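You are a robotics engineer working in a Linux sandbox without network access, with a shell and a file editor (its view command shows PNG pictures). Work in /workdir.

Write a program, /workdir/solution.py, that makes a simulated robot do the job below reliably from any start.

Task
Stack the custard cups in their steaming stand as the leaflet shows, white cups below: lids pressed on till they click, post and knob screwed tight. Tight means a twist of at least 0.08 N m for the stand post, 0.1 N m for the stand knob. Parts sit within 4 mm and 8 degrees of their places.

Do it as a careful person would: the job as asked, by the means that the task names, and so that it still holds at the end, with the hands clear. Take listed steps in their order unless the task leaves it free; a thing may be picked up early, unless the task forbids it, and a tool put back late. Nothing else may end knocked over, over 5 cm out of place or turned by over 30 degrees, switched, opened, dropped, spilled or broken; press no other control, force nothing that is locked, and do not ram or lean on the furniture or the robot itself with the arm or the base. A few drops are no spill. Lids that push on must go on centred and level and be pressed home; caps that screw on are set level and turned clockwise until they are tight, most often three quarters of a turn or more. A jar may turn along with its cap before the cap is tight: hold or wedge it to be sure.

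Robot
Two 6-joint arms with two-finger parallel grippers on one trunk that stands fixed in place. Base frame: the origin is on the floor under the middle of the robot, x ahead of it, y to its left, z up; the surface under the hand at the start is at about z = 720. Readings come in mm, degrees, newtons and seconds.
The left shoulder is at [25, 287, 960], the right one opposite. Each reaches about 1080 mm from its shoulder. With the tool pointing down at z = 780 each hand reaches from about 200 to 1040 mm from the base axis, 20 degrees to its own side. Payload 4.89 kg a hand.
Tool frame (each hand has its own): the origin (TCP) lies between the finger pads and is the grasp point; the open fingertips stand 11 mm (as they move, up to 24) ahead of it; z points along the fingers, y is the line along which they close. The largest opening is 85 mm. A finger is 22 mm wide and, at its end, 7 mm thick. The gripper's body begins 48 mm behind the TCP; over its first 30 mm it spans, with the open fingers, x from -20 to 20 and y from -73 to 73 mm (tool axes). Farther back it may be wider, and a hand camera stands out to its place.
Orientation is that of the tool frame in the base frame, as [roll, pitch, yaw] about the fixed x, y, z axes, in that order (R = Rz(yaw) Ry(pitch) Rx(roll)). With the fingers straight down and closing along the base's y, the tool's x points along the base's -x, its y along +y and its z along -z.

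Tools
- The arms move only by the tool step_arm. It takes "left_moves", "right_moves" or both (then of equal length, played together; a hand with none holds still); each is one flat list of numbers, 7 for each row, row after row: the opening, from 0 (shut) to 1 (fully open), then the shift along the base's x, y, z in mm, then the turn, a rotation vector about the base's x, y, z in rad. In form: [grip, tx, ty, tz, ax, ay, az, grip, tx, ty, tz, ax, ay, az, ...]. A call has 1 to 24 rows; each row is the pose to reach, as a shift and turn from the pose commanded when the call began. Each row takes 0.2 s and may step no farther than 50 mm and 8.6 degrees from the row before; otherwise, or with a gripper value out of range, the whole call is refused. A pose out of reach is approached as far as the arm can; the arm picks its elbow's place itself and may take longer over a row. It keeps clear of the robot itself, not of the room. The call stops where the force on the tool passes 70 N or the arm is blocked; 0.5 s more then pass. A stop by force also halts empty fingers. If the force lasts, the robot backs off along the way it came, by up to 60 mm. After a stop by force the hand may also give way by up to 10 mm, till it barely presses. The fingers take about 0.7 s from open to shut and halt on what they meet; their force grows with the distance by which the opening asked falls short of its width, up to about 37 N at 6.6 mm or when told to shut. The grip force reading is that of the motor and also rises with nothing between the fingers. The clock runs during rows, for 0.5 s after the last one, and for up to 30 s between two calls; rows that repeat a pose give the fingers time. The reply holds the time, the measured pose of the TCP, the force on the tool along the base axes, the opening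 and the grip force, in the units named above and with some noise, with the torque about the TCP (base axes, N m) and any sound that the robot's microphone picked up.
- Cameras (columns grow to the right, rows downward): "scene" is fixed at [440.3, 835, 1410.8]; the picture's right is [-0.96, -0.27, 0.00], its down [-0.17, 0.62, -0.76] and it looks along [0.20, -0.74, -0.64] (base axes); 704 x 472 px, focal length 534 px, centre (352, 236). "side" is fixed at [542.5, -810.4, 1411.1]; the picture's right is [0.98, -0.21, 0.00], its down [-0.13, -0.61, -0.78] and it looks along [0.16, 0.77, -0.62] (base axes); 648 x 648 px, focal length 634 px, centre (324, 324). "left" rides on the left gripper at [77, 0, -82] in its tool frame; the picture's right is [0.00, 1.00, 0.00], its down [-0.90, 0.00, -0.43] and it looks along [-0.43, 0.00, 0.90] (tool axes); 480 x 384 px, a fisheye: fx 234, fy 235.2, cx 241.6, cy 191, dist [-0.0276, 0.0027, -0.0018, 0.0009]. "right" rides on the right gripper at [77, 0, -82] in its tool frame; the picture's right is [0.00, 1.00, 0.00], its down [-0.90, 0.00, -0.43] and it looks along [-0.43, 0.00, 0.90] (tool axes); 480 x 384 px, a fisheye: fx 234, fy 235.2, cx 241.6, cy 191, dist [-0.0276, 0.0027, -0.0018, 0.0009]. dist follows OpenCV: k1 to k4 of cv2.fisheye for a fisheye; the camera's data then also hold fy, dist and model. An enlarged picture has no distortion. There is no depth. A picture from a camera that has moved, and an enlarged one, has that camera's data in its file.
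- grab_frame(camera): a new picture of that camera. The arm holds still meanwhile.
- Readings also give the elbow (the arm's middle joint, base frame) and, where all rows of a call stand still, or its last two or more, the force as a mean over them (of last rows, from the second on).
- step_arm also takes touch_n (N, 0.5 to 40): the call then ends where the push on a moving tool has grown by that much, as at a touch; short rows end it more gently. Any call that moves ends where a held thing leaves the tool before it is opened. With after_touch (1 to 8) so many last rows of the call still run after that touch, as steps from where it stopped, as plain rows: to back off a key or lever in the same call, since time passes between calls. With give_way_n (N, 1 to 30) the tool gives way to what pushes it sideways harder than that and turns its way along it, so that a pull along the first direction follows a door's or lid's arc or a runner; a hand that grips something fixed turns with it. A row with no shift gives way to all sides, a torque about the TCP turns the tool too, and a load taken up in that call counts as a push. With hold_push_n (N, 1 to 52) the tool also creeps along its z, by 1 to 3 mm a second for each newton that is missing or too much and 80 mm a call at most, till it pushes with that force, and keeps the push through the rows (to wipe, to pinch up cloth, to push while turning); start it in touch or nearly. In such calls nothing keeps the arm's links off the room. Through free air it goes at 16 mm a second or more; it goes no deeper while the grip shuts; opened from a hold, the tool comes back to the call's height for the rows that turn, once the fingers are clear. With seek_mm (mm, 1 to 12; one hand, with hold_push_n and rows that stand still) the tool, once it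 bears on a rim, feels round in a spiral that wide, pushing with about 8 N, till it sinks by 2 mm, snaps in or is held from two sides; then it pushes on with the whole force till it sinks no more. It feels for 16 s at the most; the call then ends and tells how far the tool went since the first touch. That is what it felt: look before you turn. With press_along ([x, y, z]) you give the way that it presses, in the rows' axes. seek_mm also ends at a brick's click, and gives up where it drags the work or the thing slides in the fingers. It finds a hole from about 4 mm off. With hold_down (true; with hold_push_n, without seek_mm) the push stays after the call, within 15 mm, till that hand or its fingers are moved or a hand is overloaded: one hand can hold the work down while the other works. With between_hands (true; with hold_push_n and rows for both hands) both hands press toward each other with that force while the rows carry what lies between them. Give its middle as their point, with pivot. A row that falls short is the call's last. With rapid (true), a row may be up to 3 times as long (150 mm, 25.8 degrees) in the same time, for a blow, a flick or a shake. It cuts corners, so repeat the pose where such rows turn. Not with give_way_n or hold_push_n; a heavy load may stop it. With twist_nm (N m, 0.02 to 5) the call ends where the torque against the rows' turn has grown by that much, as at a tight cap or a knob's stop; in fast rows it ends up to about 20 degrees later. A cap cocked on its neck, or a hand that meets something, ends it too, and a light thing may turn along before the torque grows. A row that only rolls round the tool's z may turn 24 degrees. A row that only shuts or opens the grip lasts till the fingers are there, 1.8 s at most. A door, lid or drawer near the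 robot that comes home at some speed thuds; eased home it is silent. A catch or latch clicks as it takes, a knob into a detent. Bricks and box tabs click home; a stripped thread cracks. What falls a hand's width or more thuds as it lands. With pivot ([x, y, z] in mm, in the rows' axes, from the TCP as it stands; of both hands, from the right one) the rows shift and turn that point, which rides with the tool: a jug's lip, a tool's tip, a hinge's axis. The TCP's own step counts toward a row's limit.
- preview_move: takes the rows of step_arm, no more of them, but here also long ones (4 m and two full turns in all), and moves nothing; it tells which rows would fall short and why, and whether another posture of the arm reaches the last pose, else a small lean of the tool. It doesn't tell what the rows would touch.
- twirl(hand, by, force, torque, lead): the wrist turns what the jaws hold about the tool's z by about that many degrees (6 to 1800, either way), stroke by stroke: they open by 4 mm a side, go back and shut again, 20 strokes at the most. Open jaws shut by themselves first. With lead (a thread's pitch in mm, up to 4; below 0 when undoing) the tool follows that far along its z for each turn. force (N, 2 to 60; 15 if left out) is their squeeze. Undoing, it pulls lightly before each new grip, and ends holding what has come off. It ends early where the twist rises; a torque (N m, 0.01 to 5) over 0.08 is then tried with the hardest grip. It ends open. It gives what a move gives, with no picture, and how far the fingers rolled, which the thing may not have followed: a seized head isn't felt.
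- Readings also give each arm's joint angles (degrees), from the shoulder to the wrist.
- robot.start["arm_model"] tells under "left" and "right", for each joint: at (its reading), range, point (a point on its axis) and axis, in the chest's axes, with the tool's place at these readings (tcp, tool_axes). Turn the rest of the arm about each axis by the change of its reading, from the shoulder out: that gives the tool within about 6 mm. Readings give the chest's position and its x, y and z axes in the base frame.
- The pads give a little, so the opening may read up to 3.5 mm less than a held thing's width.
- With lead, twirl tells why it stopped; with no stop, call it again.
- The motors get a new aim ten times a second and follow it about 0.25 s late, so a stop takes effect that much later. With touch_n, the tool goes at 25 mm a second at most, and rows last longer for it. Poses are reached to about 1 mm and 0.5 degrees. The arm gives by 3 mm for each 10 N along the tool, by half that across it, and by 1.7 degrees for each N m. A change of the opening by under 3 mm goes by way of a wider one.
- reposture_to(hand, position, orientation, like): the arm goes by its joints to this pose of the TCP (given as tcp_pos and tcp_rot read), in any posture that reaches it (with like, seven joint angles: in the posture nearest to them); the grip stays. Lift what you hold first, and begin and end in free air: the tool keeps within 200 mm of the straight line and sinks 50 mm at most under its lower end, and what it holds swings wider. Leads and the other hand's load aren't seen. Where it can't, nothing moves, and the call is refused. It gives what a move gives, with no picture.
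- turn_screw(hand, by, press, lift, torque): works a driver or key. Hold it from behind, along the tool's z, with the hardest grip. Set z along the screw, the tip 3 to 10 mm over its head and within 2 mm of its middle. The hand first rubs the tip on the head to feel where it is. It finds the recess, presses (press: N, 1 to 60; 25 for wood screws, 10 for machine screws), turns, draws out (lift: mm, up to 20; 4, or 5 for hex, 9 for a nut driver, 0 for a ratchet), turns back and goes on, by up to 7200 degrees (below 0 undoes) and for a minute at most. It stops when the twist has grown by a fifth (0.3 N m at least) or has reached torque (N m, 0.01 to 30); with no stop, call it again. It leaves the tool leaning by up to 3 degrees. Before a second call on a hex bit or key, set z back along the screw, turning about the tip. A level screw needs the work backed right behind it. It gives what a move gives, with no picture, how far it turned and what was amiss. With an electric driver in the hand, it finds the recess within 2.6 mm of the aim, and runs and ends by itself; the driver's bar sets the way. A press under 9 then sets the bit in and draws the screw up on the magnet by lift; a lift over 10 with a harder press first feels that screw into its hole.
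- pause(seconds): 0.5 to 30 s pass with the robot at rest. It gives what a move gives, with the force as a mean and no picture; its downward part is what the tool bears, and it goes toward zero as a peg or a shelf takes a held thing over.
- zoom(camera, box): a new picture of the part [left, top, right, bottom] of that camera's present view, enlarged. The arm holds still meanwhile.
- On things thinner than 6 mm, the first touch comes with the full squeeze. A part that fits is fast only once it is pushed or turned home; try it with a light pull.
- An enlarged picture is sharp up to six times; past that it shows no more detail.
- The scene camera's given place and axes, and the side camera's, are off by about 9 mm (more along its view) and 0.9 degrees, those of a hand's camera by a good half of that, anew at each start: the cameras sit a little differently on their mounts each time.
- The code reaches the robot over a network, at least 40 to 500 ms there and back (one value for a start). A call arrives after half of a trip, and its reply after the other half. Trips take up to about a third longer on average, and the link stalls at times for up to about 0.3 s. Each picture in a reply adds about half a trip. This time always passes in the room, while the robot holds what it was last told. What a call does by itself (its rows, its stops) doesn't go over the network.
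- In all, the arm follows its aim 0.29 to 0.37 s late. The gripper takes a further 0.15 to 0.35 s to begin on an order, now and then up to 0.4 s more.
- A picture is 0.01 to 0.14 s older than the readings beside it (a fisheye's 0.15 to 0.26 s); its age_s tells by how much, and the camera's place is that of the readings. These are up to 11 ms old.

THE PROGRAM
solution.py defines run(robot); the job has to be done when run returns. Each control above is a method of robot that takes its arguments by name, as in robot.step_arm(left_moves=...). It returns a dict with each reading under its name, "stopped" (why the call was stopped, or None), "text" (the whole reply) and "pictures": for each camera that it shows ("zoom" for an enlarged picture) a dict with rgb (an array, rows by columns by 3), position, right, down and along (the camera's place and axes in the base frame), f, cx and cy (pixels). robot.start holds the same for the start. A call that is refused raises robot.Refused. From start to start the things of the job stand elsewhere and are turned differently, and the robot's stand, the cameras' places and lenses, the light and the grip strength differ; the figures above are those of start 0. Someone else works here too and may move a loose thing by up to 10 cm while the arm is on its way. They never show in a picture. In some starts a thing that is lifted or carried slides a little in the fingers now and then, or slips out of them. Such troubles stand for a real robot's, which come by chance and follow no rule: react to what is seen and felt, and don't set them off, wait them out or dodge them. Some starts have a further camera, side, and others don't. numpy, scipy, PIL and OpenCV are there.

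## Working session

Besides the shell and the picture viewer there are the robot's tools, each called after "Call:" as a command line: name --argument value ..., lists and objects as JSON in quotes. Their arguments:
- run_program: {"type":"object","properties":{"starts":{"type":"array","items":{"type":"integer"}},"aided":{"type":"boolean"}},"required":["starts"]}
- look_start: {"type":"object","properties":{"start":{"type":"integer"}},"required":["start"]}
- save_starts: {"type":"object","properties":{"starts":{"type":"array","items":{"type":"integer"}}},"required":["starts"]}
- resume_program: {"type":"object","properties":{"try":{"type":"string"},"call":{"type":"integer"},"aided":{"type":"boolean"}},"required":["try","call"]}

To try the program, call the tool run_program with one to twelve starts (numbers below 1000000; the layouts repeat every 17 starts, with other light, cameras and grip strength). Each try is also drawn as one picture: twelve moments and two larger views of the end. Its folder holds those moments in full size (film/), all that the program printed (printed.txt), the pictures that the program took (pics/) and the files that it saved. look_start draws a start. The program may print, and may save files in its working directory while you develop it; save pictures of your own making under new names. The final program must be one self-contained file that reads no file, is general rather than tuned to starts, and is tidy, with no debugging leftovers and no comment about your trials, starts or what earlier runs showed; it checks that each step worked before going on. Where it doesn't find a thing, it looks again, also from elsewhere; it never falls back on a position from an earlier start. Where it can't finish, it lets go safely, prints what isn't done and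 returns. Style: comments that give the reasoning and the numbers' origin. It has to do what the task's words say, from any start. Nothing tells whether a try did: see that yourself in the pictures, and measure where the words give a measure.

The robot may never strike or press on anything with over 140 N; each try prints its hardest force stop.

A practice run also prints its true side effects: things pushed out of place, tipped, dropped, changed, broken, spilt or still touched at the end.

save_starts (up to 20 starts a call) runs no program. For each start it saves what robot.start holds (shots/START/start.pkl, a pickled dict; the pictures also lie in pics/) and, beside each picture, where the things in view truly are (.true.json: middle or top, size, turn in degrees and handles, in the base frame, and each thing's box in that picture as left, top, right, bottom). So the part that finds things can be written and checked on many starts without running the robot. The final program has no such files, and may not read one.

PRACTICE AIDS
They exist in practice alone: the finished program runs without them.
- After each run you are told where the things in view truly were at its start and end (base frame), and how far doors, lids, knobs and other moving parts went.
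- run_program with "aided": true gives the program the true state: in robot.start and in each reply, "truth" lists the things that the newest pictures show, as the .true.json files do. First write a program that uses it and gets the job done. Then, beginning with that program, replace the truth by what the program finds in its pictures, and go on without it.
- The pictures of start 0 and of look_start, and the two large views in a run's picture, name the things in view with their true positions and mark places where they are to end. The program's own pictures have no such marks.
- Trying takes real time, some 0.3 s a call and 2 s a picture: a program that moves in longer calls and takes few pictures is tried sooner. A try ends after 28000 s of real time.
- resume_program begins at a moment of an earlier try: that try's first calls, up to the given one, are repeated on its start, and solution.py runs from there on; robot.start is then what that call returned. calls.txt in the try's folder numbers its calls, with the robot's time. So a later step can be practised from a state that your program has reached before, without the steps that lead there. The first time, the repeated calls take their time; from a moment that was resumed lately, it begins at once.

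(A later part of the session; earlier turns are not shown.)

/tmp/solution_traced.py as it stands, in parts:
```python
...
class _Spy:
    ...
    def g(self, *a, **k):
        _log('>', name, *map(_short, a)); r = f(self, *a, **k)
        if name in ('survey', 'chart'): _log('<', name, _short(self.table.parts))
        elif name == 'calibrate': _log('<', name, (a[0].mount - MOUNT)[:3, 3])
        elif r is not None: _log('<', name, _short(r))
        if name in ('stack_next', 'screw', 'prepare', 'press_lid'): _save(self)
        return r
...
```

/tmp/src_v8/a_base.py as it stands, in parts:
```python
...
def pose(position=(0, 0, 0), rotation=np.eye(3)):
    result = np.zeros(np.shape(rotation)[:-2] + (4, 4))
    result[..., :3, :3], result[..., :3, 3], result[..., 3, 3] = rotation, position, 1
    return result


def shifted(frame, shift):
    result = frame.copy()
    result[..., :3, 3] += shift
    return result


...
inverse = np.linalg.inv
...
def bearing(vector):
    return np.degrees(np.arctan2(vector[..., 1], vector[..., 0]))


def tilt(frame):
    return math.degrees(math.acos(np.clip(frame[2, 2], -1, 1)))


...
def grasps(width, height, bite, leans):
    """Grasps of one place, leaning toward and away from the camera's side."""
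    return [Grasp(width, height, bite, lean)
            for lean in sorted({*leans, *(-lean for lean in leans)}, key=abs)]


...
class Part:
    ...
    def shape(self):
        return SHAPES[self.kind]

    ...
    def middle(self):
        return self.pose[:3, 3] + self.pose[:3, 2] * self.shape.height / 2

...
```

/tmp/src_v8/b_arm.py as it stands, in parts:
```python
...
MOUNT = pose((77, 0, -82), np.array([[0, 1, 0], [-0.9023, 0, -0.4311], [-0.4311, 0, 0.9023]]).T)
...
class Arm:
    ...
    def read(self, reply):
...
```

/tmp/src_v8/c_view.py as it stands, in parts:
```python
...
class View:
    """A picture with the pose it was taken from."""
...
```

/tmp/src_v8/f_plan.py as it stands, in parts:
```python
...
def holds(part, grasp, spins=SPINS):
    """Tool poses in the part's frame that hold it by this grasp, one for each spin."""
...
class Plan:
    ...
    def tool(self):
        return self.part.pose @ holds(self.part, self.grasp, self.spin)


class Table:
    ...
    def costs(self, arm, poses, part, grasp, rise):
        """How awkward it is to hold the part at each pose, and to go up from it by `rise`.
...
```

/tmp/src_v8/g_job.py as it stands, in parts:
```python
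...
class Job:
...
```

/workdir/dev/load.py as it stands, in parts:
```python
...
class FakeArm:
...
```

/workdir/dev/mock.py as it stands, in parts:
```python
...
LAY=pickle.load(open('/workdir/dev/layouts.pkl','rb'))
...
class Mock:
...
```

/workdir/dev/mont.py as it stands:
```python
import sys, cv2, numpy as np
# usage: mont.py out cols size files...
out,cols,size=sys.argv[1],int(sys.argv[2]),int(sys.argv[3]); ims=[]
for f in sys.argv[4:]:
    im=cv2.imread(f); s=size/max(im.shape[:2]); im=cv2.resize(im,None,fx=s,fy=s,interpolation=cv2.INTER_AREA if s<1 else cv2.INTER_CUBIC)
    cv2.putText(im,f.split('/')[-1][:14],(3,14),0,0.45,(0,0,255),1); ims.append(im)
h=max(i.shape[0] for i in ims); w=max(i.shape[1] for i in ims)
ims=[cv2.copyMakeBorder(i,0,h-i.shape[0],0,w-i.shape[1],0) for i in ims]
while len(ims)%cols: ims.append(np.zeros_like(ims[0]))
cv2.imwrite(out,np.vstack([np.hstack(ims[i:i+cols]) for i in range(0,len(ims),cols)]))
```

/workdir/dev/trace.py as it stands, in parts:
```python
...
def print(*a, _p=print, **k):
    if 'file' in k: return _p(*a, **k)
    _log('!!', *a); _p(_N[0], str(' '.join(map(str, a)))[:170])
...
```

```bash
cd /workdir && cat src/c_view.py src/d_fit.py; cat dev/t_lids.py
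```

```text
# ------------------------------------------------------------------ pictures

def project(lens, points):
    """Pixels of points given in the camera's frame."""
    x, y, z = np.moveaxis(points, -1, 0)
    if lens.get("model") == "fisheye":
        radius = np.maximum(np.hypot(x, y), 1e-9)
        angle = np.arctan2(radius, z)
        scale = angle * np.polyval([*lens["dist"][::-1], 1], angle ** 2) / radius
    else:
        scale = 1 / np.maximum(z, 1e-3)
    return np.stack([lens["cx"] + lens["f"] * x * scale,
                     lens["cy"] + lens.get("fy", lens["f"]) * y * scale], -1)


def sample(image, pixels, beyond=cv2.BORDER_REPLICATE):
    pixels = np.clip(pixels, -10, 5000).astype(np.float32)
    return cv2.remap(image, pixels, None, cv2.INTER_LINEAR, borderMode=beyond)


class View:
    """A picture with the pose it was taken from."""

    def __init__(self, picture, arm=None):
        self.lens, self.arm = picture, arm
        if arm:
            self.tool, self.opening = arm.pose, arm.opening

    @cached_property
    def rgb(self):
        return self.lens["rgb"].astype(np.float32) / 255

    @cached_property
    def lab(self):
        """Colour counts for more than lightness here, in which shadows and gleams differ."""
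        return cv2.cvtColor(self.rgb, cv2.COLOR_RGB2Lab) * np.float32([1, 1.5, 1.5])

    @cached_property
    def edges(self):
        """Cosine and sine of twice each edge's normal, with a strength of up to 1.

        They are blurred by about a third of a degree, which forgives a rough guess.
        """
        size = self.lens["f"] / 300
        image = self.blurred(max(0.7, 0.6 * size))
        across, down = (cv2.Sobel(image, -1, *order, scale=size / 8) for order in ((1, 0), (0, 1)))
        doubled = np.dstack([(across ** 2 - down ** 2).sum(2), 2 * (across * down).sum(2)])
        doubled /= np.linalg.norm(doubled, axis=2, keepdims=True) + 6
        return cv2.GaussianBlur(doubled, (0, 0), 1.3 * size)

    @property
    def pose(self):
        if self.arm:
            return self.tool @ self.arm.mount
        axes = [self.lens[name] for name in ("right", "down", "along")]
        return pose(self.lens["position"], np.transpose(axes))

    def blurred(self, sigma):
        return cv2.GaussianBlur(self.lab, (0, 0), sigma)

    @property
    def eye(self):
        return self.pose[:3, 3]

    def pixels(self, points):
        camera = self.pose
        return project(self.lens, (points - camera[:3, 3]) @ camera[:3, :3])

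    def normals(self, points, tangents):
        """Directions in the picture across the edges that run through these points."""
        return unit(self.pixels(points + 0.1 * tangents) - self.pixels(points))[:, ::-1] * (1, -1)

    def frames(self, part):
        return self.shows(part.middle[None])[0]

    def shows(self, points, parts=()):
        """Which points are in the picture and hidden by neither the hand nor a part."""
        pixels, size = self.pixels(points), self.lens["rgb"].shape[1::-1]
        shown = ((pixels > 2) & (pixels < np.subtract(size, 3))).all(1)
        if self.arm:
            ends = apply(inverse(self.tool), points)
            eye = self.arm.mount[:3, 3]
            for low, high in hand_boxes(self.opening)[:9]:
                with np.errstate(divide="ignore", invalid="ignore"):
                    a, b = (low - 1 - eye) / (ends - eye), (high + 1 - eye) / (ends - eye)
                enter, leave = np.minimum(a, b).max(-1), np.maximum(a, b).min(-1)
                shown &= (enter > leave) | (enter > 1) | (leave < 0)
        return shown & self.unhidden(points, parts)

    def unhidden(self, points, parts):
        shown = np.ones(len(points), bool)
        sights = unit(points - self.eye)
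        for part in parts:
            toward = part.middle - self.eye
            if (sights @ toward).max() ** 2 < toward @ toward - part.shape.size ** 2:
                continue    # no line of sight comes near it
            back = inverse(part.pose)
            ends = apply(back, points)
            rays = apply(back, self.eye[None]) - ends
            rise = np.where(abs(rays[:, 2]) < 1e-6, 1e-6, rays[:, 2])
            for x, y, z0, r0, z1, r1 in part.shape.solids:
                # A ray is deepest in a cone where it passes the axis, or at an end face.
                a, b = (z0 + 0.1 - ends[:, 2]) / rise, (z1 - 0.1 - ends[:, 2]) / rise
                first, last = np.maximum(np.minimum(a, b), 0), np.minimum(np.maximum(a, b), 1)
                offset = ends[:, :2] - (x, y)
                nearest = -(offset * rays[:, :2]).sum(1) / ((rays[:, :2] ** 2).sum(1) + 1e-9)
                for share in (first, last, np.clip(nearest, first, last)):
                    radius = r0 + (r1 - r0) * (ends[:, 2] + share * rise - z0) / (z1 - z0)
                    gap = np.linalg.norm(offset + share[:, None] * rays[:, :2], axis=1) - radius
                    shown &= (first > last) | (gap > -0.15)
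        return shown

    def hsv(self, points):
        """Hue (degrees), saturation and value at each of these points."""
        return cv2.cvtColor(sample(self.rgb, self.pixels(points)[None]), cv2.COLOR_RGB2HSV)[0]


# ---------------------------------------------------------- fitting outlines

def outline(part, eye):
    """Points on the edges that the part may show from there, and the edges' directions."""
    shape, eye = part.shape, apply(inverse(part.pose), eye[None])[0]
    points, tangents = [], []
    for x, y, z, radius, *rounding in (*shape.rims, *shape.backs):
        ring = shape.spokes(radius, 14 + int(radius * (2 if shape.flutes else 1))) * radius
        ahead = unit(np.roll(ring, -1, 0) - np.roll(ring, 1, 0))
        ring += (x, y, z)
        if rounding:    # the line of sight grazes it where it is square to its surface
            out = np.cross(ahead, Z)
            sight = unit(np.c_[((eye - ring) * out).sum(1), eye[2] - ring[:, 2]])
            grazed = sight.prod(1) < 0
            ring += rounding * (out * (abs(sight[:, 1:]) - 1) + Z * (abs(sight[:, :1]) - 1))
            ring, ahead = ring[grazed], ahead[grazed]
        points.append(ring)
        tangents.append(ahead)
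    for x, y, z0, r0, z1, r1 in shape.walls:
        spokes, toward = shape.spokes(r0, 120), (x, y, 0) - eye
        radius = r0 + (r1 - r0) * (eye[2] - z0) / (z1 - z0)     # of the cone, level with the eye
        if math.hypot(*toward[:2]) > 1.05 * abs(radius):
            aside = wrap(bearing(toward + radius * spokes) - bearing(toward))
            shares = np.linspace(0.1, 0.9, 4 + int((z1 - z0) / 4))
            for spoke in spokes[[aside.argmin(), aside.argmax()]]:
                low, high = spoke * r0 + (x, y, z0), spoke * r1 + (x, y, z1)
                points.append(low + np.outer(shares, high - low))
                tangents.append(np.tile(unit(high - low), (len(shares), 1)))
    return apply(part.pose, np.vstack(points)), np.vstack(tangents) @ part.pose[:3, :3].T


def shown_outline(parts, view, others=()):
    points, tangents = map(np.vstack, zip(*(outline(part, view.eye) for part in parts)))
    shown = view.shows(points, {*parts, *others})
    return points[shown], tangents[shown]


HALF = 40           # samples of an edge profile to either side of the outline
MATCH = 0.22        # least match of an outline that counts as a sighting
SURE = 0.32         # a match that no wrong guess reaches
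THOROUGH = (1, 0.35, 0.12)      # shares of the spread that the rounds of a fit search
FINE = (1, 0.3)                 # two rounds are enough when little is unknown


def edge_profiles(view, pixels, normals, step):
    """How edge-like the picture is along each normal, sampled every `step` pixels.

    The response saturates, so that a gleam weighs no more than a faint rim, and
    its local mean is taken off, so that texture earns nothing.
    """
    blur, width = max(0.9, 0.8 * step), 1.5 * max(step, 1)
    along = pixels[:, None] + normals[:, None] * step * np.arange(-HALF - 1, HALF + 2)[:, None]
    beside = width * normals[:, None, ::-1] * (1, -1)
    image = view.blurred(blur)
    left, middle, right = (sample(image, along + side * beside) for side in (-1, 0, 1))
    mean = (left + middle + right) / 3
    slope = (np.linalg.norm(mean[:, 2:] - mean[:, :-2], axis=2) / (2 * step)
             - np.linalg.norm(right - left, axis=2)[:, 1:-1] / (4 * width)).clip(0) * blur
    response = slope / (slope + 2)
    return response - 0.7 * gaussian_filter1d(response, 4 * blur / step, axis=1)


def fit(parts, views, spread, frame=None, others=(), scales=THOROUGH):
    """Move the parts as one body to where their outline lies best on the pictures' edges.

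    `spread` bounds the shifts along and turns about the axes of `frame`.  For small
    moves each outline point slides along its normal in proportion, so thousands of
    moves can be scored by look-up; that finds the true match among the many
    near-by edges.  Returns the match: about 0.4 if true, under 0.2 by chance.
    """
    random = np.random.default_rng(0)
    frame = pose(parts[0].middle) if frame is None else frame
    spread, gone, quality = np.array(spread, float), np.zeros(6), 0.0

    def motion(change):
        rotation = Rotation.from_rotvec(np.radians(change[3:])).as_matrix()
        return frame @ pose(change[:3], rotation) @ inverse(frame)

    for scale in scales:
        slides, tables = [], []
        for view in views:
            points, tangents = shown_outline(parts, view, others)
            if len(points) < 12:
                continue
            pixels, normals = view.pixels(points), view.normals(points, tangents)
            slide = np.stack([((view.pixels(apply(motion(change), points)) - pixels) * normals)
                              .sum(1) for change in np.diag(spread * scale / 100)]) * 100
            step = max(0.5, 1.3 * np.percentile(np.linalg.norm(slide, axis=0), 90) / HALF)
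            slides.append(slide / step)
            tables.append(edge_profiles(view, pixels, normals, step))
        if not slides:
            return 0.0
        slide, table = np.hstack(slides).astype(np.float32), np.vstack(tables)
        rows = np.arange(len(table), dtype=np.float32)
        moves = random.uniform(-1, 1, (1500, 6)) * (spread > 0)
        moves[0] = 0
        for slack, noise in ((5, 0.15), (3, 0.08), (3, 0.04), (1, 0.02), (1, 0.01), (1, 0)):
            columns = moves.astype(np.float32) @ slide + HALF
            match = cv2.remap(maximum_filter1d(table, slack, axis=1), columns,
                              np.broadcast_to(rows, columns.shape), cv2.INTER_LINEAR).mean(1)
            # A slight pull to the start holds what the pictures leave open.
            order = np.argsort(0.01 * ((gone + scale * moves) ** 2).sum(1) - match)
            best, quality = moves[order[:20]], float(match[order[0]])
            scatter = noise * random.standard_normal((300, 6)) * (spread > 0)
            moves = np.vstack([best, np.repeat(best, 15, axis=0) + scatter])
        gone += scale * best[0]
        change = motion(best[0] * spread * scale)
        frame = shifted(frame, (change @ frame - frame)[:3, 3])
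        for part in parts:
            part.pose = change @ part.pose
    for part in parts:
        part.quality = quality
    return quality


def hand_eye(views, lid):
    """Correct the camera's place on the hand from views of one lid; returns the misfit.

    Seen from several sides, the lid can stay in one spot only with the true mount.
    """
    def sighted(guess, reach, lean):
        """The lid as each view by itself shows it."""
        seen = [Part("lid", guess.pose) for _ in views]
        for part, view in zip(seen, views):
            fit([part], [view], (reach, reach, reach, lean, lean, 0))
        return seen

    def mount(unknowns):
        twist = Rotation.from_rotvec(unknowns[3:6], degrees=True)
        return MOUNT @ pose(unknowns[:3], twist.as_matrix())

    def misfits(unknowns):
        cameras = np.array([view.tool for view in views]) @ mount(unknowns)
        errors, rays = (inverse(cameras) @ (*unknowns[6:], 1))[:, :3] - sightings, unit(sightings)
        # Distance, judged by size, is five times less sure than direction.
        return errors - 0.8 * rays * (errors * rays).sum(1, keepdims=True)

    # One view can mistake the way a lid tilts on the board's edge, so what each one makes of
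    # it is tried on all the others.
    guesses = [resting("lid", lid.middle, np.eye(3)), *sighted(lid, 14, 18)]
    seen = max((sighted(guess, 14, 2) for guess in guesses),
               key=lambda seen: sum(part.quality for part in seen))
    lid.pose = max(seen, key=lambda part: part.quality).pose
    # The task puts the mount within about 5 mm and 0.5 degrees; a sighting is good to 0.12 mm.
    prior = 0.12 / np.repeat((5, 0.5), 3)
    for lean in (3, 1):
        sightings = np.array([(inverse(view.pose) @ (*part.middle, 1))[:3]
                              for part, view in zip(seen, views)])
        result = least_squares(
            lambda unknowns: np.r_[misfits(unknowns).ravel(), prior * unknowns[:6]],
            np.r_[np.zeros(6), lid.middle], loss="soft_l1", f_scale=0.3).x
        views[0].arm.mount, lid.pose = mount(result), shifted(lid.pose, result[6:] - lid.middle)
        fit([lid], views, (1, 1, 1, lean, lean, 0))
        seen = sighted(lid, 2, 0.5)
    return np.linalg.norm(misfits(result), axis=1).max() if lid.quality > MATCH else math.inf
exec(open('/workdir/dev/load.py').read())
from multiprocessing import Pool
C=pickle.load(open('/workdir/dev/lids.pkl','rb'))
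def one(c):
    a=FakeArm('?'); a.pose=c['tool']; a.opening=c['opening']; a.mount=c['mount']
    v=View(dict(c['lens'],rgb=cv2.imdecode(c['jpg'],1)),a); lid=seek(Part('lid',c['lead']),[v],6,[Part(*p) for p in c['others']])
    M=[]
    for r in (22,23,24,25):
        ring=circle(r,48); pts=apply(lid.pose,ring+Z*lid.shape.height*(tilt(lid.pose)<90)); n=v.normals(pts,np.cross(Z,unit(ring))@lid.pose[:3,:3].T)
        M.append(edge_profiles(v,v.pixels(pts),n,0.5)[:,HALF-3:HALF+4].max(1))
    L=np.array([sample(v.blurred(1),v.pixels(apply(lid.pose,circle(r,48)+Z*lid.shape.height*(tilt(lid.pose)<90)))[None])[0,:,0] for r in np.arange(17,26)])
    return c['tag'],c['flipped'],c['reach'],tilt(lid.pose),np.median(M[2]),np.median(np.max(M,0)),np.median(np.ptp(L,axis=0)/L.max(0)),np.median(abs(np.diff(L,2,axis=0)).max(0)/L.max(0))
with Pool(2) as p: R=p.map(one,C)
for reach in (60,20,4):
  for f in (1,0):
    A=np.array([r[4:] for r in R if r[1]==f and r[2]==reach])
    if len(A): print(reach,'flipped' if f else 'upright',len(A),'min',A.min(0).round(3).tolist(),'max',A.max(0).round(3).tolist())
print('wrong',[(r[0],r[2]) for r in R if r[1]!=(r[3]>90)])
```

```bash
cd /workdir && cat src/e_find.py; cat dev/load.py; cat dev/mock.py; cat runs/027_start150/pics/239_zoom.json; nproc
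```

```text
# ------------------------------------------------------------- finding parts

CELL = 2.0      # mm per cell of the table maps
CELLS = np.stack(np.meshgrid(np.arange(170, 1170, CELL), np.arange(-700, 836, CELL)), -1)
KIT = {"tier": ["", ""], "foot": ["pierced"], "cover": [""], "lid": ["yellow", "teal"] * 3,
       "cup": ["white", "brown"] * 3, "post": [""], "knob": [""]}
# Tilts at which a part may come to rest: on the board's 8 mm edge, on another part, on its
# side or upside down.
TILTS = {"foot": (), "tier": (7,), "cover": (9,), "lid": (14, 35), "post": (90,),
         "cup": (16, 35, 55, 84, 120, 150, 180), "knob": (20, 45, 70, 96, 180)}
# How far a fit may tip a part, which bridges those tilts.
LEANS = {"foot": 1, "tier": 4, "cover": 6, "lid": 14, "cup": 16, "post": 4, "knob": 16}
# Turns to try for the parts that are not quite round: three rings, eight flutes.
TWISTS = {"tier": np.arange(-60, 60, 20), "knob": np.arange(-15, 30, 15)}


def level_map(view, height, parts=()):
    """The picture laid out on a level plane, and where it shows that plane."""
    coarse = np.dstack([CELLS[::4, ::4] + 1.5 * CELL, np.full(CELLS[::4, ::4].shape[:2], height)])
    pixels = cv2.resize(view.pixels(coarse).astype(np.float32), None, fx=4, fy=4)
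    shown = view.shows(coarse.reshape(-1, 3), parts).reshape(coarse.shape[:2])
    return sample(view.blurred(0.7), pixels), shown.repeat(4, 0).repeat(4, 1)


def edge_map(view, height):
    """Edges on a level plane as complex numbers: twice their angle, strength up to 1."""
    image, covered = level_map(view, height)
    across, down = cv2.Sobel(image, -1, 1, 0, scale=1 / 8), cv2.Sobel(image, -1, 0, 1, scale=1 / 8)
    channels = np.ones(3, np.float32)
    doubled = (across ** 2 - down ** 2) @ channels + 2j * ((across * down) @ channels)
    return doubled * (covered / (abs(doubled) + 4))


def ring_kernel(radius):
    reach = int(radius / CELL) + 3
    rows, columns = np.mgrid[-reach:reach + 1, -reach:reach + 1] * CELL
    weights = np.exp(-((np.hypot(rows, columns) - radius) / CELL) ** 2)
    return np.complex64(weights / weights.sum() * np.exp(-2j * np.arctan2(rows, columns)))


def likeness(view, kind):
    """For each cell, how much it looks as if a part of this kind stood there."""
    shape = SHAPES[kind]
    if kind == "knob":      # it may lie any way round, but it is dark and has no colour
        light, red, yellow = np.moveaxis(level_map(view, BOARD + 18)[0], -1, 0)
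        colour, patch = np.hypot(red, yellow), (9, 9)   # 18 mm, half the knob's width
        paleness = cv2.blur(np.log(light + colour + 10), patch)
        around = [np.roll(paleness, step, (0, 1)) for step in np.int32(circle(32 / CELL, 8)[:, :2])]
        # Two of the eight sides may be dark too, with its shadow or a neighbour.
        return (np.sort(around, axis=0)[2] - paleness) / (1 + cv2.blur(colour, patch) / 20)
    if kind == "post":      # its two sides run straight away from the camera
        across = unit(CELLS - view.eye[:2])[..., ::-1] * (-1, 1)
        heights = np.linspace(10, shape.height - 20, 6)
        edges = sum(edge_map(view, BOARD + z) for z in heights) / len(heights)
        sides = np.float32((edges * (across @ (1, -1j)) ** 2).real)
        return np.minimum(*(sample(sides, (CELLS + side * across - CELLS[0, 0]) / CELL)
                            for side in (-shape.radius, shape.radius)))
    rims = [rim for rim in shape.backs or shape.rims if rim[:2] == (0, 0)]
    return sum(fftconvolve(edge_map(view, BOARD + z), ring_kernel(radius), "same").real
               for _, _, z, radius, *_ in rims) / len(rims)


def peaks(score):
    """The spots at which a map peaks, the highest first."""
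    tops = (score == maximum_filter(score, 21)) & (score > 0.02)
    return CELLS[tops][np.argsort(-score[tops])]


def likely_spots(views, kind):
    """Spots on the table that look like this kind of part."""
    total, covers = 0, 0.5
    for view in views:
        covered = level_map(view, BOARD + SHAPES[kind].height / 2)[1]
        covered = minimum_filter(covered, 15, mode="constant")
        total += maximum_filter(likeness(view, kind), 3) * covered
        covers += covered
    return peaks(cv2.GaussianBlur(total / covers, (0, 0), 1))


def changed_spots(views, earlier, known, near):
    """Spots with edges that neither were there earlier nor belong to a known part.

    Those near the given place count for more.
    """
    total, covers = 0, 0.5
    for view, before in zip(views, earlier):
        covered = minimum_filter(level_map(view, BOARD, known)[1], 9, mode="constant")
        new, old = abs(edge_map(view, BOARD)), abs(edge_map(before, BOARD))
        total += (new - maximum_filter(old, 5)).clip(0) * covered
        covers += covered
    score = cv2.GaussianBlur(total / covers, (0, 0), 14 / CELL)
    return peaks(score / (1 + np.linalg.norm(CELLS - near[:2], axis=2) / 300))


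def best_of(parts):
    return max(parts, key=lambda part: part.quality)


def locate(part, views, reach, others=(), scales=THOROUGH):
    """Fit a part that is within `reach` of where it is thought to be."""
    others, twists = [other for other in others if other is not part], TWISTS.get(part.kind, ())
    spin = 0.55 * (twists[1] - twists[0]) if len(twists) else 0

    def fitted(start, spread, scales):
        trial = Part(part.kind, start)
        fit([trial], views, spread, pose(trial.middle, start[:3, :3]), others, scales)
        return trial

    def tipped(lean):
        start, spread = part.pose, np.array([reach, reach, min(reach, 7), lean, lean, spin])
        if spin:
            start = best_of(fitted(start @ pose(rotation=turn(Z, twist)), spread, FINE)
                            for twist in twists).pose
            spread /= 2
        return fitted(start, spread, scales)

    seen = tipped(LEANS[part.kind])
    if tilt(part.pose) < 3 < tilt(seen.pose):   # from overhead a gleam can pass for a tilt,
        level = tipped(0)                       # and the dark knob's own edges hardly show
        if level.quality > (0.85 if part.kind == "knob" else 0.95) * seen.quality:
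            seen = level
    part.pose, part.quality = seen.pose, seen.quality


def locate_held(part, view, grasp):
    """Fit a part that may have slid down between the pads or swung about their line."""
    if part.kind in TWISTS:     # the fingers may have rolled it onto one of its flats
        seen = Part(part.kind, part.pose)
        locate(seen, [view], 3, scales=FINE)
        twist = bearing(seen.pose[:3, 0] @ part.pose[:3, :3])
        part.pose = part.pose @ pose(rotation=turn(Z, twist))
    axis, across, spin = part.pose[:3, 2], view.tool[:3, 1], 3 * (part.kind in TWISTS)
    frame = pose(part.pose[:3, 3] + axis * grasp.height,
                 np.c_[np.cross(across, axis), unit(across - axis * (across @ axis)), axis])
    held = part.shape.height - grasp.height + grasp.bite    # how far it can slide before it falls
    slid = [Part(part.kind, shifted(part.pose, Z * -slide)) for slide in np.arange(0, held, 7)]
    for trial in slid:          # once the pads barely hold it, it can tip sideways too
        fit([trial], [view], (6, 1.5, 5, 8, 20, spin), frame, scales=FINE)
    slid = best_of(slid)
    fit([slid], [view], (2, 0.7, 2, 1.5, 3, spin), frame)
    if fit([part], [view], (5, 0.7, 5, 1.5, 10, spin), frame) < 0.9 * slid.quality:
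        part.pose, part.quality = slid.pose, slid.quality


def resting(kind, spot, rotation):
    """A part that is turned this way and rests on the board with its middle over the spot."""
    part = Part(kind, pose(rotation=rotation))
    part.pose = shifted(part.pose, (*(spot[:2] - part.middle[:2]), BOARD - part.bottom))
    return part


def let_go(part):
    """The part as it lies once the fingers have left it: a lid that leans on its rim falls flat."""
    if part.kind != "lid" or tilt(part.pose) > 90:
        return part
    return resting(part.kind, part.middle - 0.75 * part.shape.radius * part.pose[:3, 2], np.eye(3))


def grid(reach):
    """Level shifts out to this reach, close enough that a blurred edge cannot pass between."""
    steps = np.arange(-reach, reach + 1, 2 + reach / 100)
    return np.array([(x, y, 0) for x, y in product(steps, steps) if math.hypot(x, y) <= reach])


def matches(view, parts, shifts):
    """How well the parts' outline lies along the picture's edges after each of these shifts."""
    points, tangents = map(np.vstack, zip(*(outline(part, view.eye) for part in parts)))
    shown = view.unhidden(points, parts)
    points, tangents = points[shown], tangents[shown]
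    doubled = 2 * np.radians(bearing(view.normals(points, tangents)))
    edges = sample(view.edges, view.pixels(points + shifts[:, None]), cv2.BORDER_CONSTANT)
    return np.einsum("spc,pc->s", edges, np.c_[np.cos(doubled), np.sin(doubled)]) / len(points)


def credibility(part, view, others):
    """The match of a fitted part, weighed against the ways in which a wrong guess can match.

    A corner or edge of the board fits only some sides, so the worse half of them counts extra.
    A lid or a tier's ring may fit all of it, so edges within 3.5 mm of known ones don't count.
    """
    points, tangents = shown_outline([part], view, others)
    if len(points) < 12 or any(math.dist(part.middle, other.middle) < 8 for other in others):
        return 0.0
    pixels, normals = view.pixels(points), view.normals(points, tangents)
    match = edge_profiles(view, pixels, normals, 0.5)
    known = unit(shown_outline(others, view, [part])[0] - view.eye)
    gaps = np.linalg.norm(np.cross((points - view.eye)[:, None], known), axis=2)
    match = match[:, HALF - 2:HALF + 3].max(1) * (gaps > 3.5).all(1)
    outward = np.sign((normals * (pixels - view.pixels(part.middle))).sum(1, keepdims=True))
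    octants = bearing(normals * outward) // 45
    sides = sorted(match[octants == octant].mean() for octant in set(octants))
    quality = (part.quality + np.mean(sides[:max(1, len(sides) // 2)])) / 2
    # Propped up or upside down is rare, and from overhead looks much like upright.
    quality *= 0.9 if 20 < tilt(part.pose) < 60 or tilt(part.pose) > 120 else 1
    # Nothing lies under the table's top, but a picture may put it 2 mm or so too far away.
    quality /= 1 + max(0, TABLE - 2 - part.bottom) / 15
    # A good match of a few points means little.
    return quality * min(1, 2.5 * len(points) / len(outline(part, view.eye)[0]))


def hollow(lid, view):
    """Whether a lid lies open side up.

    Its wall then shades its floor by a quarter or more; its top is even to within a twentieth.
    """
    face = lid.pose @ pose(Z * lid.shape.height * (tilt(lid.pose) < 90))
    rings = np.array([apply(face, circle(radius, 48)) for radius in range(17, 26)])
    light = sample(view.blurred(1), view.pixels(rings))[..., 0]
    return np.median(np.ptp(light, axis=0) - 0.13 * light.max(0)) > 0


def seek(part, views, reach, others):
    """Find a part within `reach` of where it is thought to be, however it lies.

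    Each way of resting is slid over the last picture, and the most promising ones are
    fitted to all the pictures.  Returns the best as a new part.
    """
    others, view = [other for other in others if other is not part], views[-1]
    shifts = grid(reach)
    for x, y, radius, top in (column for other in others for column in other.columns()):
        over = np.linalg.norm((part.middle + shifts)[:, :2] - (x, y), axis=1) < radius + 5
        shifts[over, 2] = shifts[over, 2].clip(top - BOARD)     # it may have fallen on that
    shifts = np.vstack([shifts, shifts + Z * (TABLE - BOARD)])

    def placed(rotation):
        trial = resting(part.kind, part.middle, rotation)
        scores = matches(view, [trial], shifts)
        trial.pose, trial.quality = shifted(trial.pose, shifts[scores.argmax()]), scores.max()
        return trial

    def ranked(trials):
        return sorted(trials, key=lambda trial: -trial.quality)

    def refit(trials, reach, scales):
        for trial in trials:
            locate(trial, views, reach, others, scales)
            trial.quality = credibility(trial, view, others)
        return ranked(trials)

    tips, twists = [np.eye(3)], turn(Z, TWISTS.get(part.kind, np.zeros(1)))
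    for angle in TILTS[part.kind]:      # from one heading to the next no edge moves over 5 mm
        count = math.ceil(2 * np.pi * part.shape.size * math.sin(math.radians(angle)) / 5)
        tips += list(turn(circle(1, count), np.array(angle)))
    upright, *tipped = (best_of(map(placed, tip @ twists)) for tip in tips)
    trials = [Part(part.kind, part.pose), upright, *ranked(tipped)[:1 + 2 * len(TILTS[part.kind])]]
    best = refit(refit(trials, 7, FINE)[:3], 3, THOROUGH)[0]
    if best.kind == "lid" and hollow(best, view) != (tilt(best.pose) > 90):
        best.pose = best.pose @ best.shape.flip     # its outline is the same either way up
    return best


def ground_part(part, views, others):
    """Use that a part which is nearly level, on the board or the table, is quite so."""
    others = [other for other in others if other is not part]
    flip = part.shape.flip if tilt(part.pose) > 90 else pose()
    base = part.pose @ flip
    level = min((BOARD, TABLE), key=lambda height: abs(base[2, 3] - height))
    if tilt(base) < 3 and abs(base[2, 3] - level) < 3:
        part.pose = pose((*base[:2, 3], level), turn(Z, bearing(base[:3, 0]))) @ flip
        fit([part], views, (3, 3, 0, 0, 0, 2 * (part.kind in TWISTS)), None, others, FINE)


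def colours(part, views, radius, height):
    """Hues and saturations round one of the part's circles, from all pictures that show it."""
    points = apply(part.pose, circle(radius, 24) + Z * height)
    return np.vstack([view.hsv(points) for view in views if view.frames(part)])[:, :2]


def filling(part, views):
    """The colours of a lid's top or of the custard in a cup."""
    return colours(part, views, 12, min(part.shape.height, 35))


def finish_of(part, views):
    """What the part's top looks like; a cup is told by its custard and its rim."""
    views = [view for view in views if view.frames(part)]
    if not views:
        return "unseen"
    if part.kind == "foot":     # its plate is pierced all over, so lightness jumps round a circle
        ring = apply(part.pose, circle(60, 300) + (0, 0, 14))
        jumps = [np.median(abs(np.diff(sample(view.lab, view.pixels(ring)[None])[0, :, 0])))
                 for view in views]
        return "pierced" if max(jumps) > 1 else "plain"
    if part.kind not in ("lid", "cup"):
        return ""
    hue, saturation = np.median(filling(part, views), axis=0)
    if 140 < hue < 220 and saturation > 0.3:
        return "teal"
    # Vanilla's saturation is under 0.55 and a yellow lid's over that.  Bright light blurs
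    # this bound, so each kind has the benefit of the doubt.
    if 35 < hue < 75 and saturation > (0.47 if part.kind == "lid" else 0.62):
        return "yellow"
    # A gleam or too much light turns either custard white, so only points with colour vote:
    # chocolate and its cup have hues round 20, vanilla round 47.
    points = np.vstack([filling(part, views), colours(part, views, 25, part.shape.height)])
    hues = points[points[:, 1] > 0.2, 0]
    return "brown" if (hues < 28).sum() > 0.5 * (abs(hues - 55) < 20).sum() else "white"


def overlap(a, b):
    return apart(pose(a.middle), pose(b.middle)) < a.shape.radius + b.shape.radius - 10


def leaflet_gap(points, foot):
    """Distance to the space kept free for the leaflet, which leans back behind the foot.

    It is 480 wide and 280 high, and starts where the board ends, 95 behind the foot's axis.
    """
    x, y, z = np.moveaxis(points - (*foot[:2], TABLE), -1, 0)
    return np.maximum.reduce([0.88 * (95 + 0.53 * z - x), abs(y) - 270, z - 290])


def vacant(trial, known):
    """Whether the trial stands clear of known parts and of the leaflet with its drawings."""
    return not any(overlap(trial, part)
                   or part.kind == "foot" and leaflet_gap(trial.middle, part.middle) < 0
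                   for part in known)


def find_parts(views, known, kinds):
    """The parts of these kinds that wide pictures show standing, other than the known ones.

    The most telling shapes go first, since each part found rules out a place.
    """
    found = list(known)

    def wanted(trial):
        if not vacant(trial, found):
            return False
        trial.finish = finish_of(trial, views)
        return KIT[trial.kind].count(trial.finish) > sum(part.name == trial.name for part in found)

    def merit(trial):   # from afar a vanilla cup can pass for a pale yellow lid
        return trial.quality + (trial.kind == "lid") * np.median(filling(trial, views)[:, 1]) / 2

    for kind in kinds:
        missing = len(KIT[kind]) - sum(part.kind == kind for part in found)
        if not missing:
            continue
        trials = (Part(kind, pose((*spot, BOARD))) for spot in likely_spots(views, kind))
        trials = list(islice(filter(wanted, trials), missing + 3))
        if kind != "knob":      # from afar its outline tells less than its darkness
            for trial in trials:
                # Until they are calibrated the hands' cameras disagree, so each fit uses one.
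                showing = [view for view in views if view.frames(trial)]
                arm = min(showing, key=lambda view: apart(view.pose, trial.pose)).arm
                locate(trial, [view for view in showing if view.arm is arm], 8, found)
            trials = [trial for trial in trials if trial.quality > MATCH and wanted(trial)]
            if kind != "post":  # a table leg fits its outline too, but not from all sides
                trials.sort(key=merit, reverse=True)
        for trial in trials:
            if wanted(trial):
                found.append(trial)
    return found[len(known):]
import sys,os,glob,pickle,json,time,types
os.environ["OPENBLAS_NUM_THREADS"]="1"
import numpy as np, cv2; cv2.setNumThreads(1)
np.set_printoptions(precision=2,suppress=True,linewidth=200)
src=''.join(open(f).read() for f in sorted(glob.glob('/workdir/src/[a-z]_*.py')))
open('/tmp/sol_now.py','w').write(src)
exec(compile(src,'/tmp/sol_now.py','exec'),globals())
class FakeArm:
    def __init__(s,side): s.side=side; s.mount=MOUNT
def loadrun(r):
    L=pickle.load(open(f'/workdir/runs/{r}/log.pkl','rb')); arms={s:FakeArm(s) for s in ('left','right')}; out=[]
    for l in L:
        a=arms[l['side']]; a.pose=l['tool']; a.opening=l['opening']; v=View(l['pic'],a); v.tag=l['tag']; out.append(v)
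    return arms,out
def truth(n):
    T={}
    n=n%17; best=None
    for f in glob.glob(f'/workdir/shots/{n}/pics/*.true.json'):
        for t in json.load(open(f))['things']: T[(t['name'],tuple(t['centre']))]=t
    return list(T.values())
def draw(view,parts,others=(),k=2,col=(255,0,255)):
    im=cv2.resize(view.lens['rgb'][:,:,::-1],None,fx=k,fy=k,interpolation=cv2.INTER_CUBIC)
    for p in parts:
        P,_=shown_outline([p],view,others)
        for u in view.pixels(P): cv2.circle(im,(int((u[0]*k+(k-1)/2)*16),int((u[1]*k+(k-1)/2)*16)),16,col,-1,cv2.LINE_AA,4)
    return im
RUNS=['006_start6','007_start2']+[f'008_start{n}' for n in (4,7,9,12,13,17,20,27,31,33)]
def runviews(r):
    """n -> View (with .parts,.others as they were thought to be when the picture was taken)"""
    d=f'/workdir/runs/{r}'; calls=[l.split() for l in open(d+'/calls.txt') if l[0].isdigit()]
    z=[int(c[0]) for c in calls if c[-1]=='zoom']; pics=sorted(glob.glob(d+'/pics/*_zoom.png'),key=lambda f:int(f.split('/')[-1].split('_')[0])); out={}
    for n,f in zip(z,pics):
        if not os.path.exists(f'{d}/v{n:04d}.pkl'): continue
        s=pickle.load(open(f'{d}/v{n:04d}.pkl','rb')); a=FakeArm(s.get('side','?')); a.pose=s['tool']; a.opening=s['opening']; a.mount=s['mount']
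        class Lazy(dict):
            def __missing__(self,k):
                if k=='rgb': self[k]=cv2.imread(self['file'])[:,:,::-1].copy(); return self[k]
                raise KeyError(k)
        v=View(Lazy(s['lens'],file=f),a); v.n=n; v.run=r
        v.parts=[Part(p[0],p[1]) for p in s['parts']]; v.others=[Part(p[0],p[1]) for p in s['others']]; v.calibrated=not np.allclose(a.mount,MOUNT)
        out[n]=v
    return out
def zooms(r):
    d=f'/workdir/runs/{r}'; calls=[l.split() for l in open(d+'/calls.txt') if l[0].isdigit()]
    z=[int(c[0]) for c in calls if c[-1]=='zoom']; pics=sorted(glob.glob(d+'/pics/*_zoom.png'),key=lambda f:int(f.split('/')[-1].split('_')[0])); return dict(zip(z,pics))
def surveys(r):
    """list of (views, result line) for each survey in a traced run; cameras uncalibrated (nominal mount)"""
    Zs=zooms(r); out=[]; side={}; pos={}; start=None; arms={s:FakeArm(s) for s in 'lr'}
    for l in open(f'/workdir/runs/{r}/trace.txt'):
        w=l.split()
        if len(w)<4 or not w[0].isdigit(): continue
        if w[2]=='step_arm': side[int(w[0])+1]=w[3]; pos[int(w[0])+1]=[float(x) for x in l.split('[')[1].split(']')[0].split()]
        if w[2:4]==['>','survey']: start=int(w[0])
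        if w[2:4]==['<','survey']:
            vs=[]
            for n in Zs:
                if start<n<=int(w[0]):
                    j=json.load(open(Zs[n][:-4]+'.json')); j['rgb']=cv2.imread(Zs[n])[:,:,::-1].copy()
                    a=arms[side[n]]; a.pose=pointing(pos[n],lean=10); a.opening=85; v=View(j,a); v.n=n; vs.append(v)
            out.append((vs,l))
    return out
def sets():
    for r,vs,F in pickle.load(open('/workdir/dev/sets.pkl','rb')):
        arms={s:FakeArm(s) for s in 'lr'}; V=[]
        for lens,side,tool,op in vs:
            a=arms[side]; a.pose=tool; a.opening=op; V.append(View(lens,a))
        yield r,V,F
# kinematic mock: tests flow and planning, not vision or physics
exec(open('/workdir/dev/load.py').read())
import traceback
LAY=pickle.load(open('/workdir/dev/layouts.pkl','rb'))
class Refused(Exception): pass
class Mock:
    Refused=Refused
    def __init__(s,n):
        s.start=pickle.load(open(f'/workdir/shots/{n}/start.pkl','rb')); s.state={k:v for k,v in s.start.items()}; s.t=0; s.calls=0; s.pics=0; s.notes=[]; s.high=0
    def reply(s,stopped=None,text=''): s.calls+=1; return dict(s.state,stopped=stopped,text=text,heard=text)
    def step_arm(s,**k):
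        side='left' if 'left_moves' in k else 'right'; arm=[a for a in s.job.arms if a.side==side][0]
        rows=np.array(k[side+'_moves']).reshape(-1,7); assert len(rows)<=24 and 0<=rows[:,0].min() and rows[:,0].max()<=1
        P0=arm.pose; last=P0
        for r in rows:
            P=pose(P0[:3,3]+r[1:4],Rotation.from_rotvec(r[4:]).as_matrix()@P0[:3,:3]); d=math.dist(P[:3,3],last[:3,3])
            assert d<=50 and np.degrees(Rotation.from_matrix(P[:3,:3]@last[:3,:3].T).magnitude())<8.6
            sp,roll,_=arm.posture(P)
            if (sp<0 or abs(roll)>174) and s.calls>2: s.notes.append(f'reach{len(s.job.stack)}:{sp:.0f},{roll:.0f}')
            s.t+=max(.2,d/25 if 'touch_n' in k else 0); last=P
        s.t+=0.8; stopped=None; o=rows[-1,0]*85
        if 'touch_n' in k and arm.load and rows[-1,3]<0: last=shifted(last,Z*(4 if apart(last,s.job.stack[0].pose)<100 else 12)); stopped='as was asked'
        for p in s.job.table.parts:
          for g in p.shape.grasps:
            if math.dist((p.pose@(0,0,g.height,1))[:3],last[:3,3])<30 and abs(o-max(0,g.width-8))<.3: o=g.width
        if arm.load: o=arm.grasp.width; s.high=max(s.high,(last@arm.hold)[2,3]-BOARD if apart(last,s.job.stack[0].pose)>250 and len(s.job.stack)>0 else 0)
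        s.state.update({side+'_tcp_pos':last[:3,3],side+'_tcp_rot':Rotation.from_matrix(last[:3,:3]).as_euler('xyz',degrees=True),side+'_opening':o})
        return s.reply(stopped,'snap' if k.get('hold_push_n',0)>11 else '')
    def zoom(s,camera,box): s.pics+=1; return dict(s.reply(),pictures={'zoom':s.start['pictures'][camera]})
    def twirl(s,**k): s.t+=85; return s.reply('the twist rose')
def fit(ps,*a,**k):
    for p in ps: p.quality=0.4
    return 0.4
def locate(p,*a,**k): p.quality=0.4; return 0.4
def seek(p,*a): return Part(p.kind,p.pose,'',0.4)
def hand_eye(*a): return 0.2
def ground_part(*a): pass
def find_parts(views,known,kinds):
    if views[0].arm is None: return [Part(*p) for p in LAY[N] if p[0] in kinds]
    return [p for p in WORLD if p not in known]
_ci=Job.close_in
def ci(self,plan): part=plan.part; LOG.append(f"{part.kind[:2]}:{plan.arm.side[0]}{plan.grasp.lean}/{plan.cost:.0f}"); return _ci(self,plan)
Job.close_in=ci
for N in (map(int,sys.argv[1:]) if sys.argv[1:] else sorted(LAY)):
    if N not in LAY: continue
    WORLD=[Part(*p) for p in LAY[N]]; LOG=[]; r=Mock(N); r.job=Job(r); t0=time.time()
    try: r.job.work()
    except Exception: print(traceback.format_exc()[-400:])
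    print(N,'stack',len(r.job.stack),'t',round(r.t),'calls',r.calls,'high',round(r.high),'cpu',round(time.time()-t0),' '.join(LOG),sorted(set(r.notes))[:6],flush=True)
{"position": [717.2, 147.8, 941.9], "right": [0.6761, 0.7358, -0.0385], "down": [0.6751, -0.5979, 0.4321], "along": [0.295, -0.3182, -0.901], "f": 1050.7, "cx": 206.6, "cy": 218.2, "age_s": 0.159}2
```

```bash
cd /workdir && python dev/mock.py 6; cat > /tmp/t159.py <<'E'
exec(open('/workdir/dev/mock.py').read().split('for N in (map')[0])
N=6; WORLD=[Part(*p) for p in LAY[N]]; r=Mock(N); job=r.job=Job(r); T=job.table
T.stack[:]=[p for p in WORLD if p.kind=='foot']; T.loose=[p for p in WORLD if p.kind!='foot']; T.behind=T.stack[0].middle; T.level=[p.middle[:2] for p in WORLD]
lid=min(T.loose,key=lambda p:math.dist(p.middle[:2],(273,341))); print(lid.middle,tilt(lid.pose), job.arms[0].base, job.arms[0].hand, job.arms[0].offset, job.arms[0].length)
T.loose=[p for p in T.loose if p is lid or p.finish in('brown','teal') or p.kind in('cover',)]
P0=lid.pose
for dx in (-6,-3,0,3,6):
  lid.pose=shifted(P0,(dx,0,0))
  for arm in job.arms:
    print(dx,arm.side,[(g.lean,int((T.costs(arm,lid.pose@holds(lid,g),lid,g,26)<np.inf).sum())) for g in lid.shape.grasps[:9]])
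E
python /tmp/t159.py; for s in 6 23 40 57 108 125 142; do ls -d runs/*start$s 2>/dev/null; done | tr '\n' ' '
```

```text
6 stack 18 t 797 calls 362 high 62 cpu 15 po:l0/0 ti:l-35/7 cu:l-5/1 cu:l-5/1 cu:l10/2 li:r0/0 li:l0/1 li:r20/5 ti:l0/0 cu:r0/0 cu:l0/0 cu:l0/0 li:r0/0 li:l0/0 li:l0/1 co:l0/2 kn:r0/0 []
[273. 341. 734.] 8.537736462515939e-07 [ 59.8 420.1 959.8] 241.99999999999997 -133.99273999999997 817.0379087427946
-6 left [(0, 0), (5, 0), (-5, 0), (10, 0), (-10, 0), (15, 4), (-15, 4), (-20, 10), (20, 6)]
-6 right [(0, 0), (5, 0), (-5, 0), (10, 0), (-10, 0), (15, 0), (-15, 0), (-20, 3), (20, 3)]
-3 left [(0, 0), (5, 0), (-5, 0), (10, 0), (-10, 0), (15, 4), (-15, 5), (-20, 11), (20, 7)]
-3 right [(0, 0), (5, 0), (-5, 0), (10, 0), (-10, 0), (15, 0), (-15, 0), (-20, 3), (20, 3)]
0 left [(0, 0), (5, 0), (-5, 0), (10, 0), (-10, 0), (15, 5), (-15, 7), (-20, 11), (20, 7)]
0 right [(0, 0), (5, 0), (-5, 0), (10, 0), (-10, 0), (15, 0), (-15, 0), (-20, 4), (20, 4)]
3 left [(0, 0), (5, 0), (-5, 0), (10, 0), (-10, 0), (15, 5), (-15, 7), (-20, 11), (20, 7)]
3 right [(0, 0), (5, 0), (-5, 0), (10, 0), (-10, 0), (15, 0), (-15, 0), (-20, 4), (20, 4)]
6 left [(0, 0), (5, 0), (-5, 0), (10, 0), (-10, 0), (15, 5), (-15, 8), (-20, 12), (20, 8)]
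6 right [(0, 0), (5, 0), (-5, 0), (10, 0), (-10, 0), (15, 0), (-15, 0), (-20, 4), (20, 4)]
runs/006_start6 runs/013_start6 runs/012_start40 runs/014_start40 runs/015_start40 runs/017_start108 runs/019_start125 runs/023_start142 runs/026_start142 
```

View /workdir/runs/027_start159/film/08_557s.png

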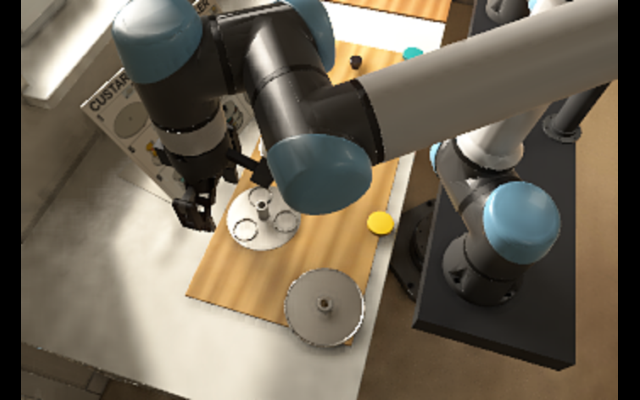

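Call:
save_starts --starts '[159]'

```text
shots/159: start.pkl, pics/000_scene.true.json, pics/000_right.true.json, pics/000_left.true.json, pics/000_side.true.json
```

```bash
cd /workdir && cat >> dev/load.py <<'E'
def cleanview(r,n,arm,opening=76):
    f=f'/workdir/runs/{r}/pics/{n:03d}_zoom'; j=json.load(open(f+'.json')); j['rgb']=cv2.imread(f+'.png')[:,:,::-1].copy()
    R=Rotation.from_matrix(np.transpose([j[k] for k in('right','down','along')])).as_matrix()
    arm.pose=pose(j['position'],R)@inverse(MOUNT); arm.opening=opening; return View(j,arm)
E
cat > /tmp/t150.py <<'E'
exec(open('/workdir/dev/load.py').read())
r='027_start150'; a=FakeArm('l')
for n in (29,33,36,38,41,45,47,54,57,59,62,66,68,74,231,232,239,243,245,306,309,311,317,324,328,330,333):
    v=cleanview(r,n,a); print(n,v.tool[:3,3],round(tilt(v.tool)),round(bearing(v.tool[:3,1])))
E
python /tmp/t150.py; P=runs/027_start150/pics; python dev/mont.py /tmp/a.png 8 190 $(for n in 029 033 036 038 041 045 047 054 057 059 062 066 068 074 076 082; do echo $P/${n}_zoom.png; done); grep -h "> close_in" runs/0{19_start125,23_start142,17_start108}/trace.txt | grep "lid@\[27" | cut -c1-150
```

```text
29 [ 545.04 -377.9  1059.54] 170 90
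33 [493.3   63.83 930.4 ] 180 128
36 [525.82 -51.89 828.89] 155 129
38 [554.46   4.21 835.85] 165 -167
41 [562.75 -22.92 798.46] 180 -167
45 [562.   -22.72 799.46] 180 63
47 [525.38 -94.54 859.34] 180 63
54 [665.42 165.54 931.07] 180 57
57 [567.74  98.83 829.86] 155 57
59 [631.33  88.19 836.46] 165 122
62 [606.06  72.85 800.63] 180 123
66 [607.06  72.59 800.25] 180 -7
68 [527.78  83.37 860.67] 180 -7
74 [ 864.53 -280.73  955.84] 170 90
231 [775.21  89.56 845.68] 180 48
232 [775.22  89.56 845.69] 180 48
239 [771.86  93.29 860.08] 178 47
243 [788.11  85.4  930.18] 170 65
245 [787.38  85.47 927.26] 170 65
306 [809.65  44.09 948.36] 170 64
309 [764.65  76.14 887.75] 169 59
311 [770.64  88.32 837.55] 171 57
317 [773.44  93.1  845.26] 180 46
324 [772.65  93.36 858.89] 179 46
328 [788.78  84.67 925.84] 170 65
330 [788.17  85.77 926.83] 170 65
333 [777.27 101.02 885.74] 165 70
 189  527.3 > close_in plan(right,yellow lid@[273.3 340.3 728. ]t0.0y0.0q0.44,20,120,4.8)
 199  557.1 > close_in plan(right,yellow lid@[273.6 340.6 726. ]t2.9y0.0q0.44,20,150,5.0)
 181  490.5 > close_in plan(right,yellow lid@[272.6 339.9 732.4]t1.2y-0.0q0.41,20,120,4.8)
 191  520.3 > close_in plan(right,yellow lid@[273.2 340.9 724.7]t1.9y0.1q0.41,15,150,4.5)
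 195  535.2 > close_in plan(left,yellow lid@[272.7 341.2 728. ]t0.0y0.1q0.42,-15,10,4.8)
 170  504.0 > close_in plan(left,yellow lid@[272.5 341.1 729.3]t4.6y0.1q0.48,10,130,4.3)
 175  520.7 > close_in plan(left,yellow lid@[272.9 341.3 728. ]t0.0y0.1q0.45,15,130,4.9)
```

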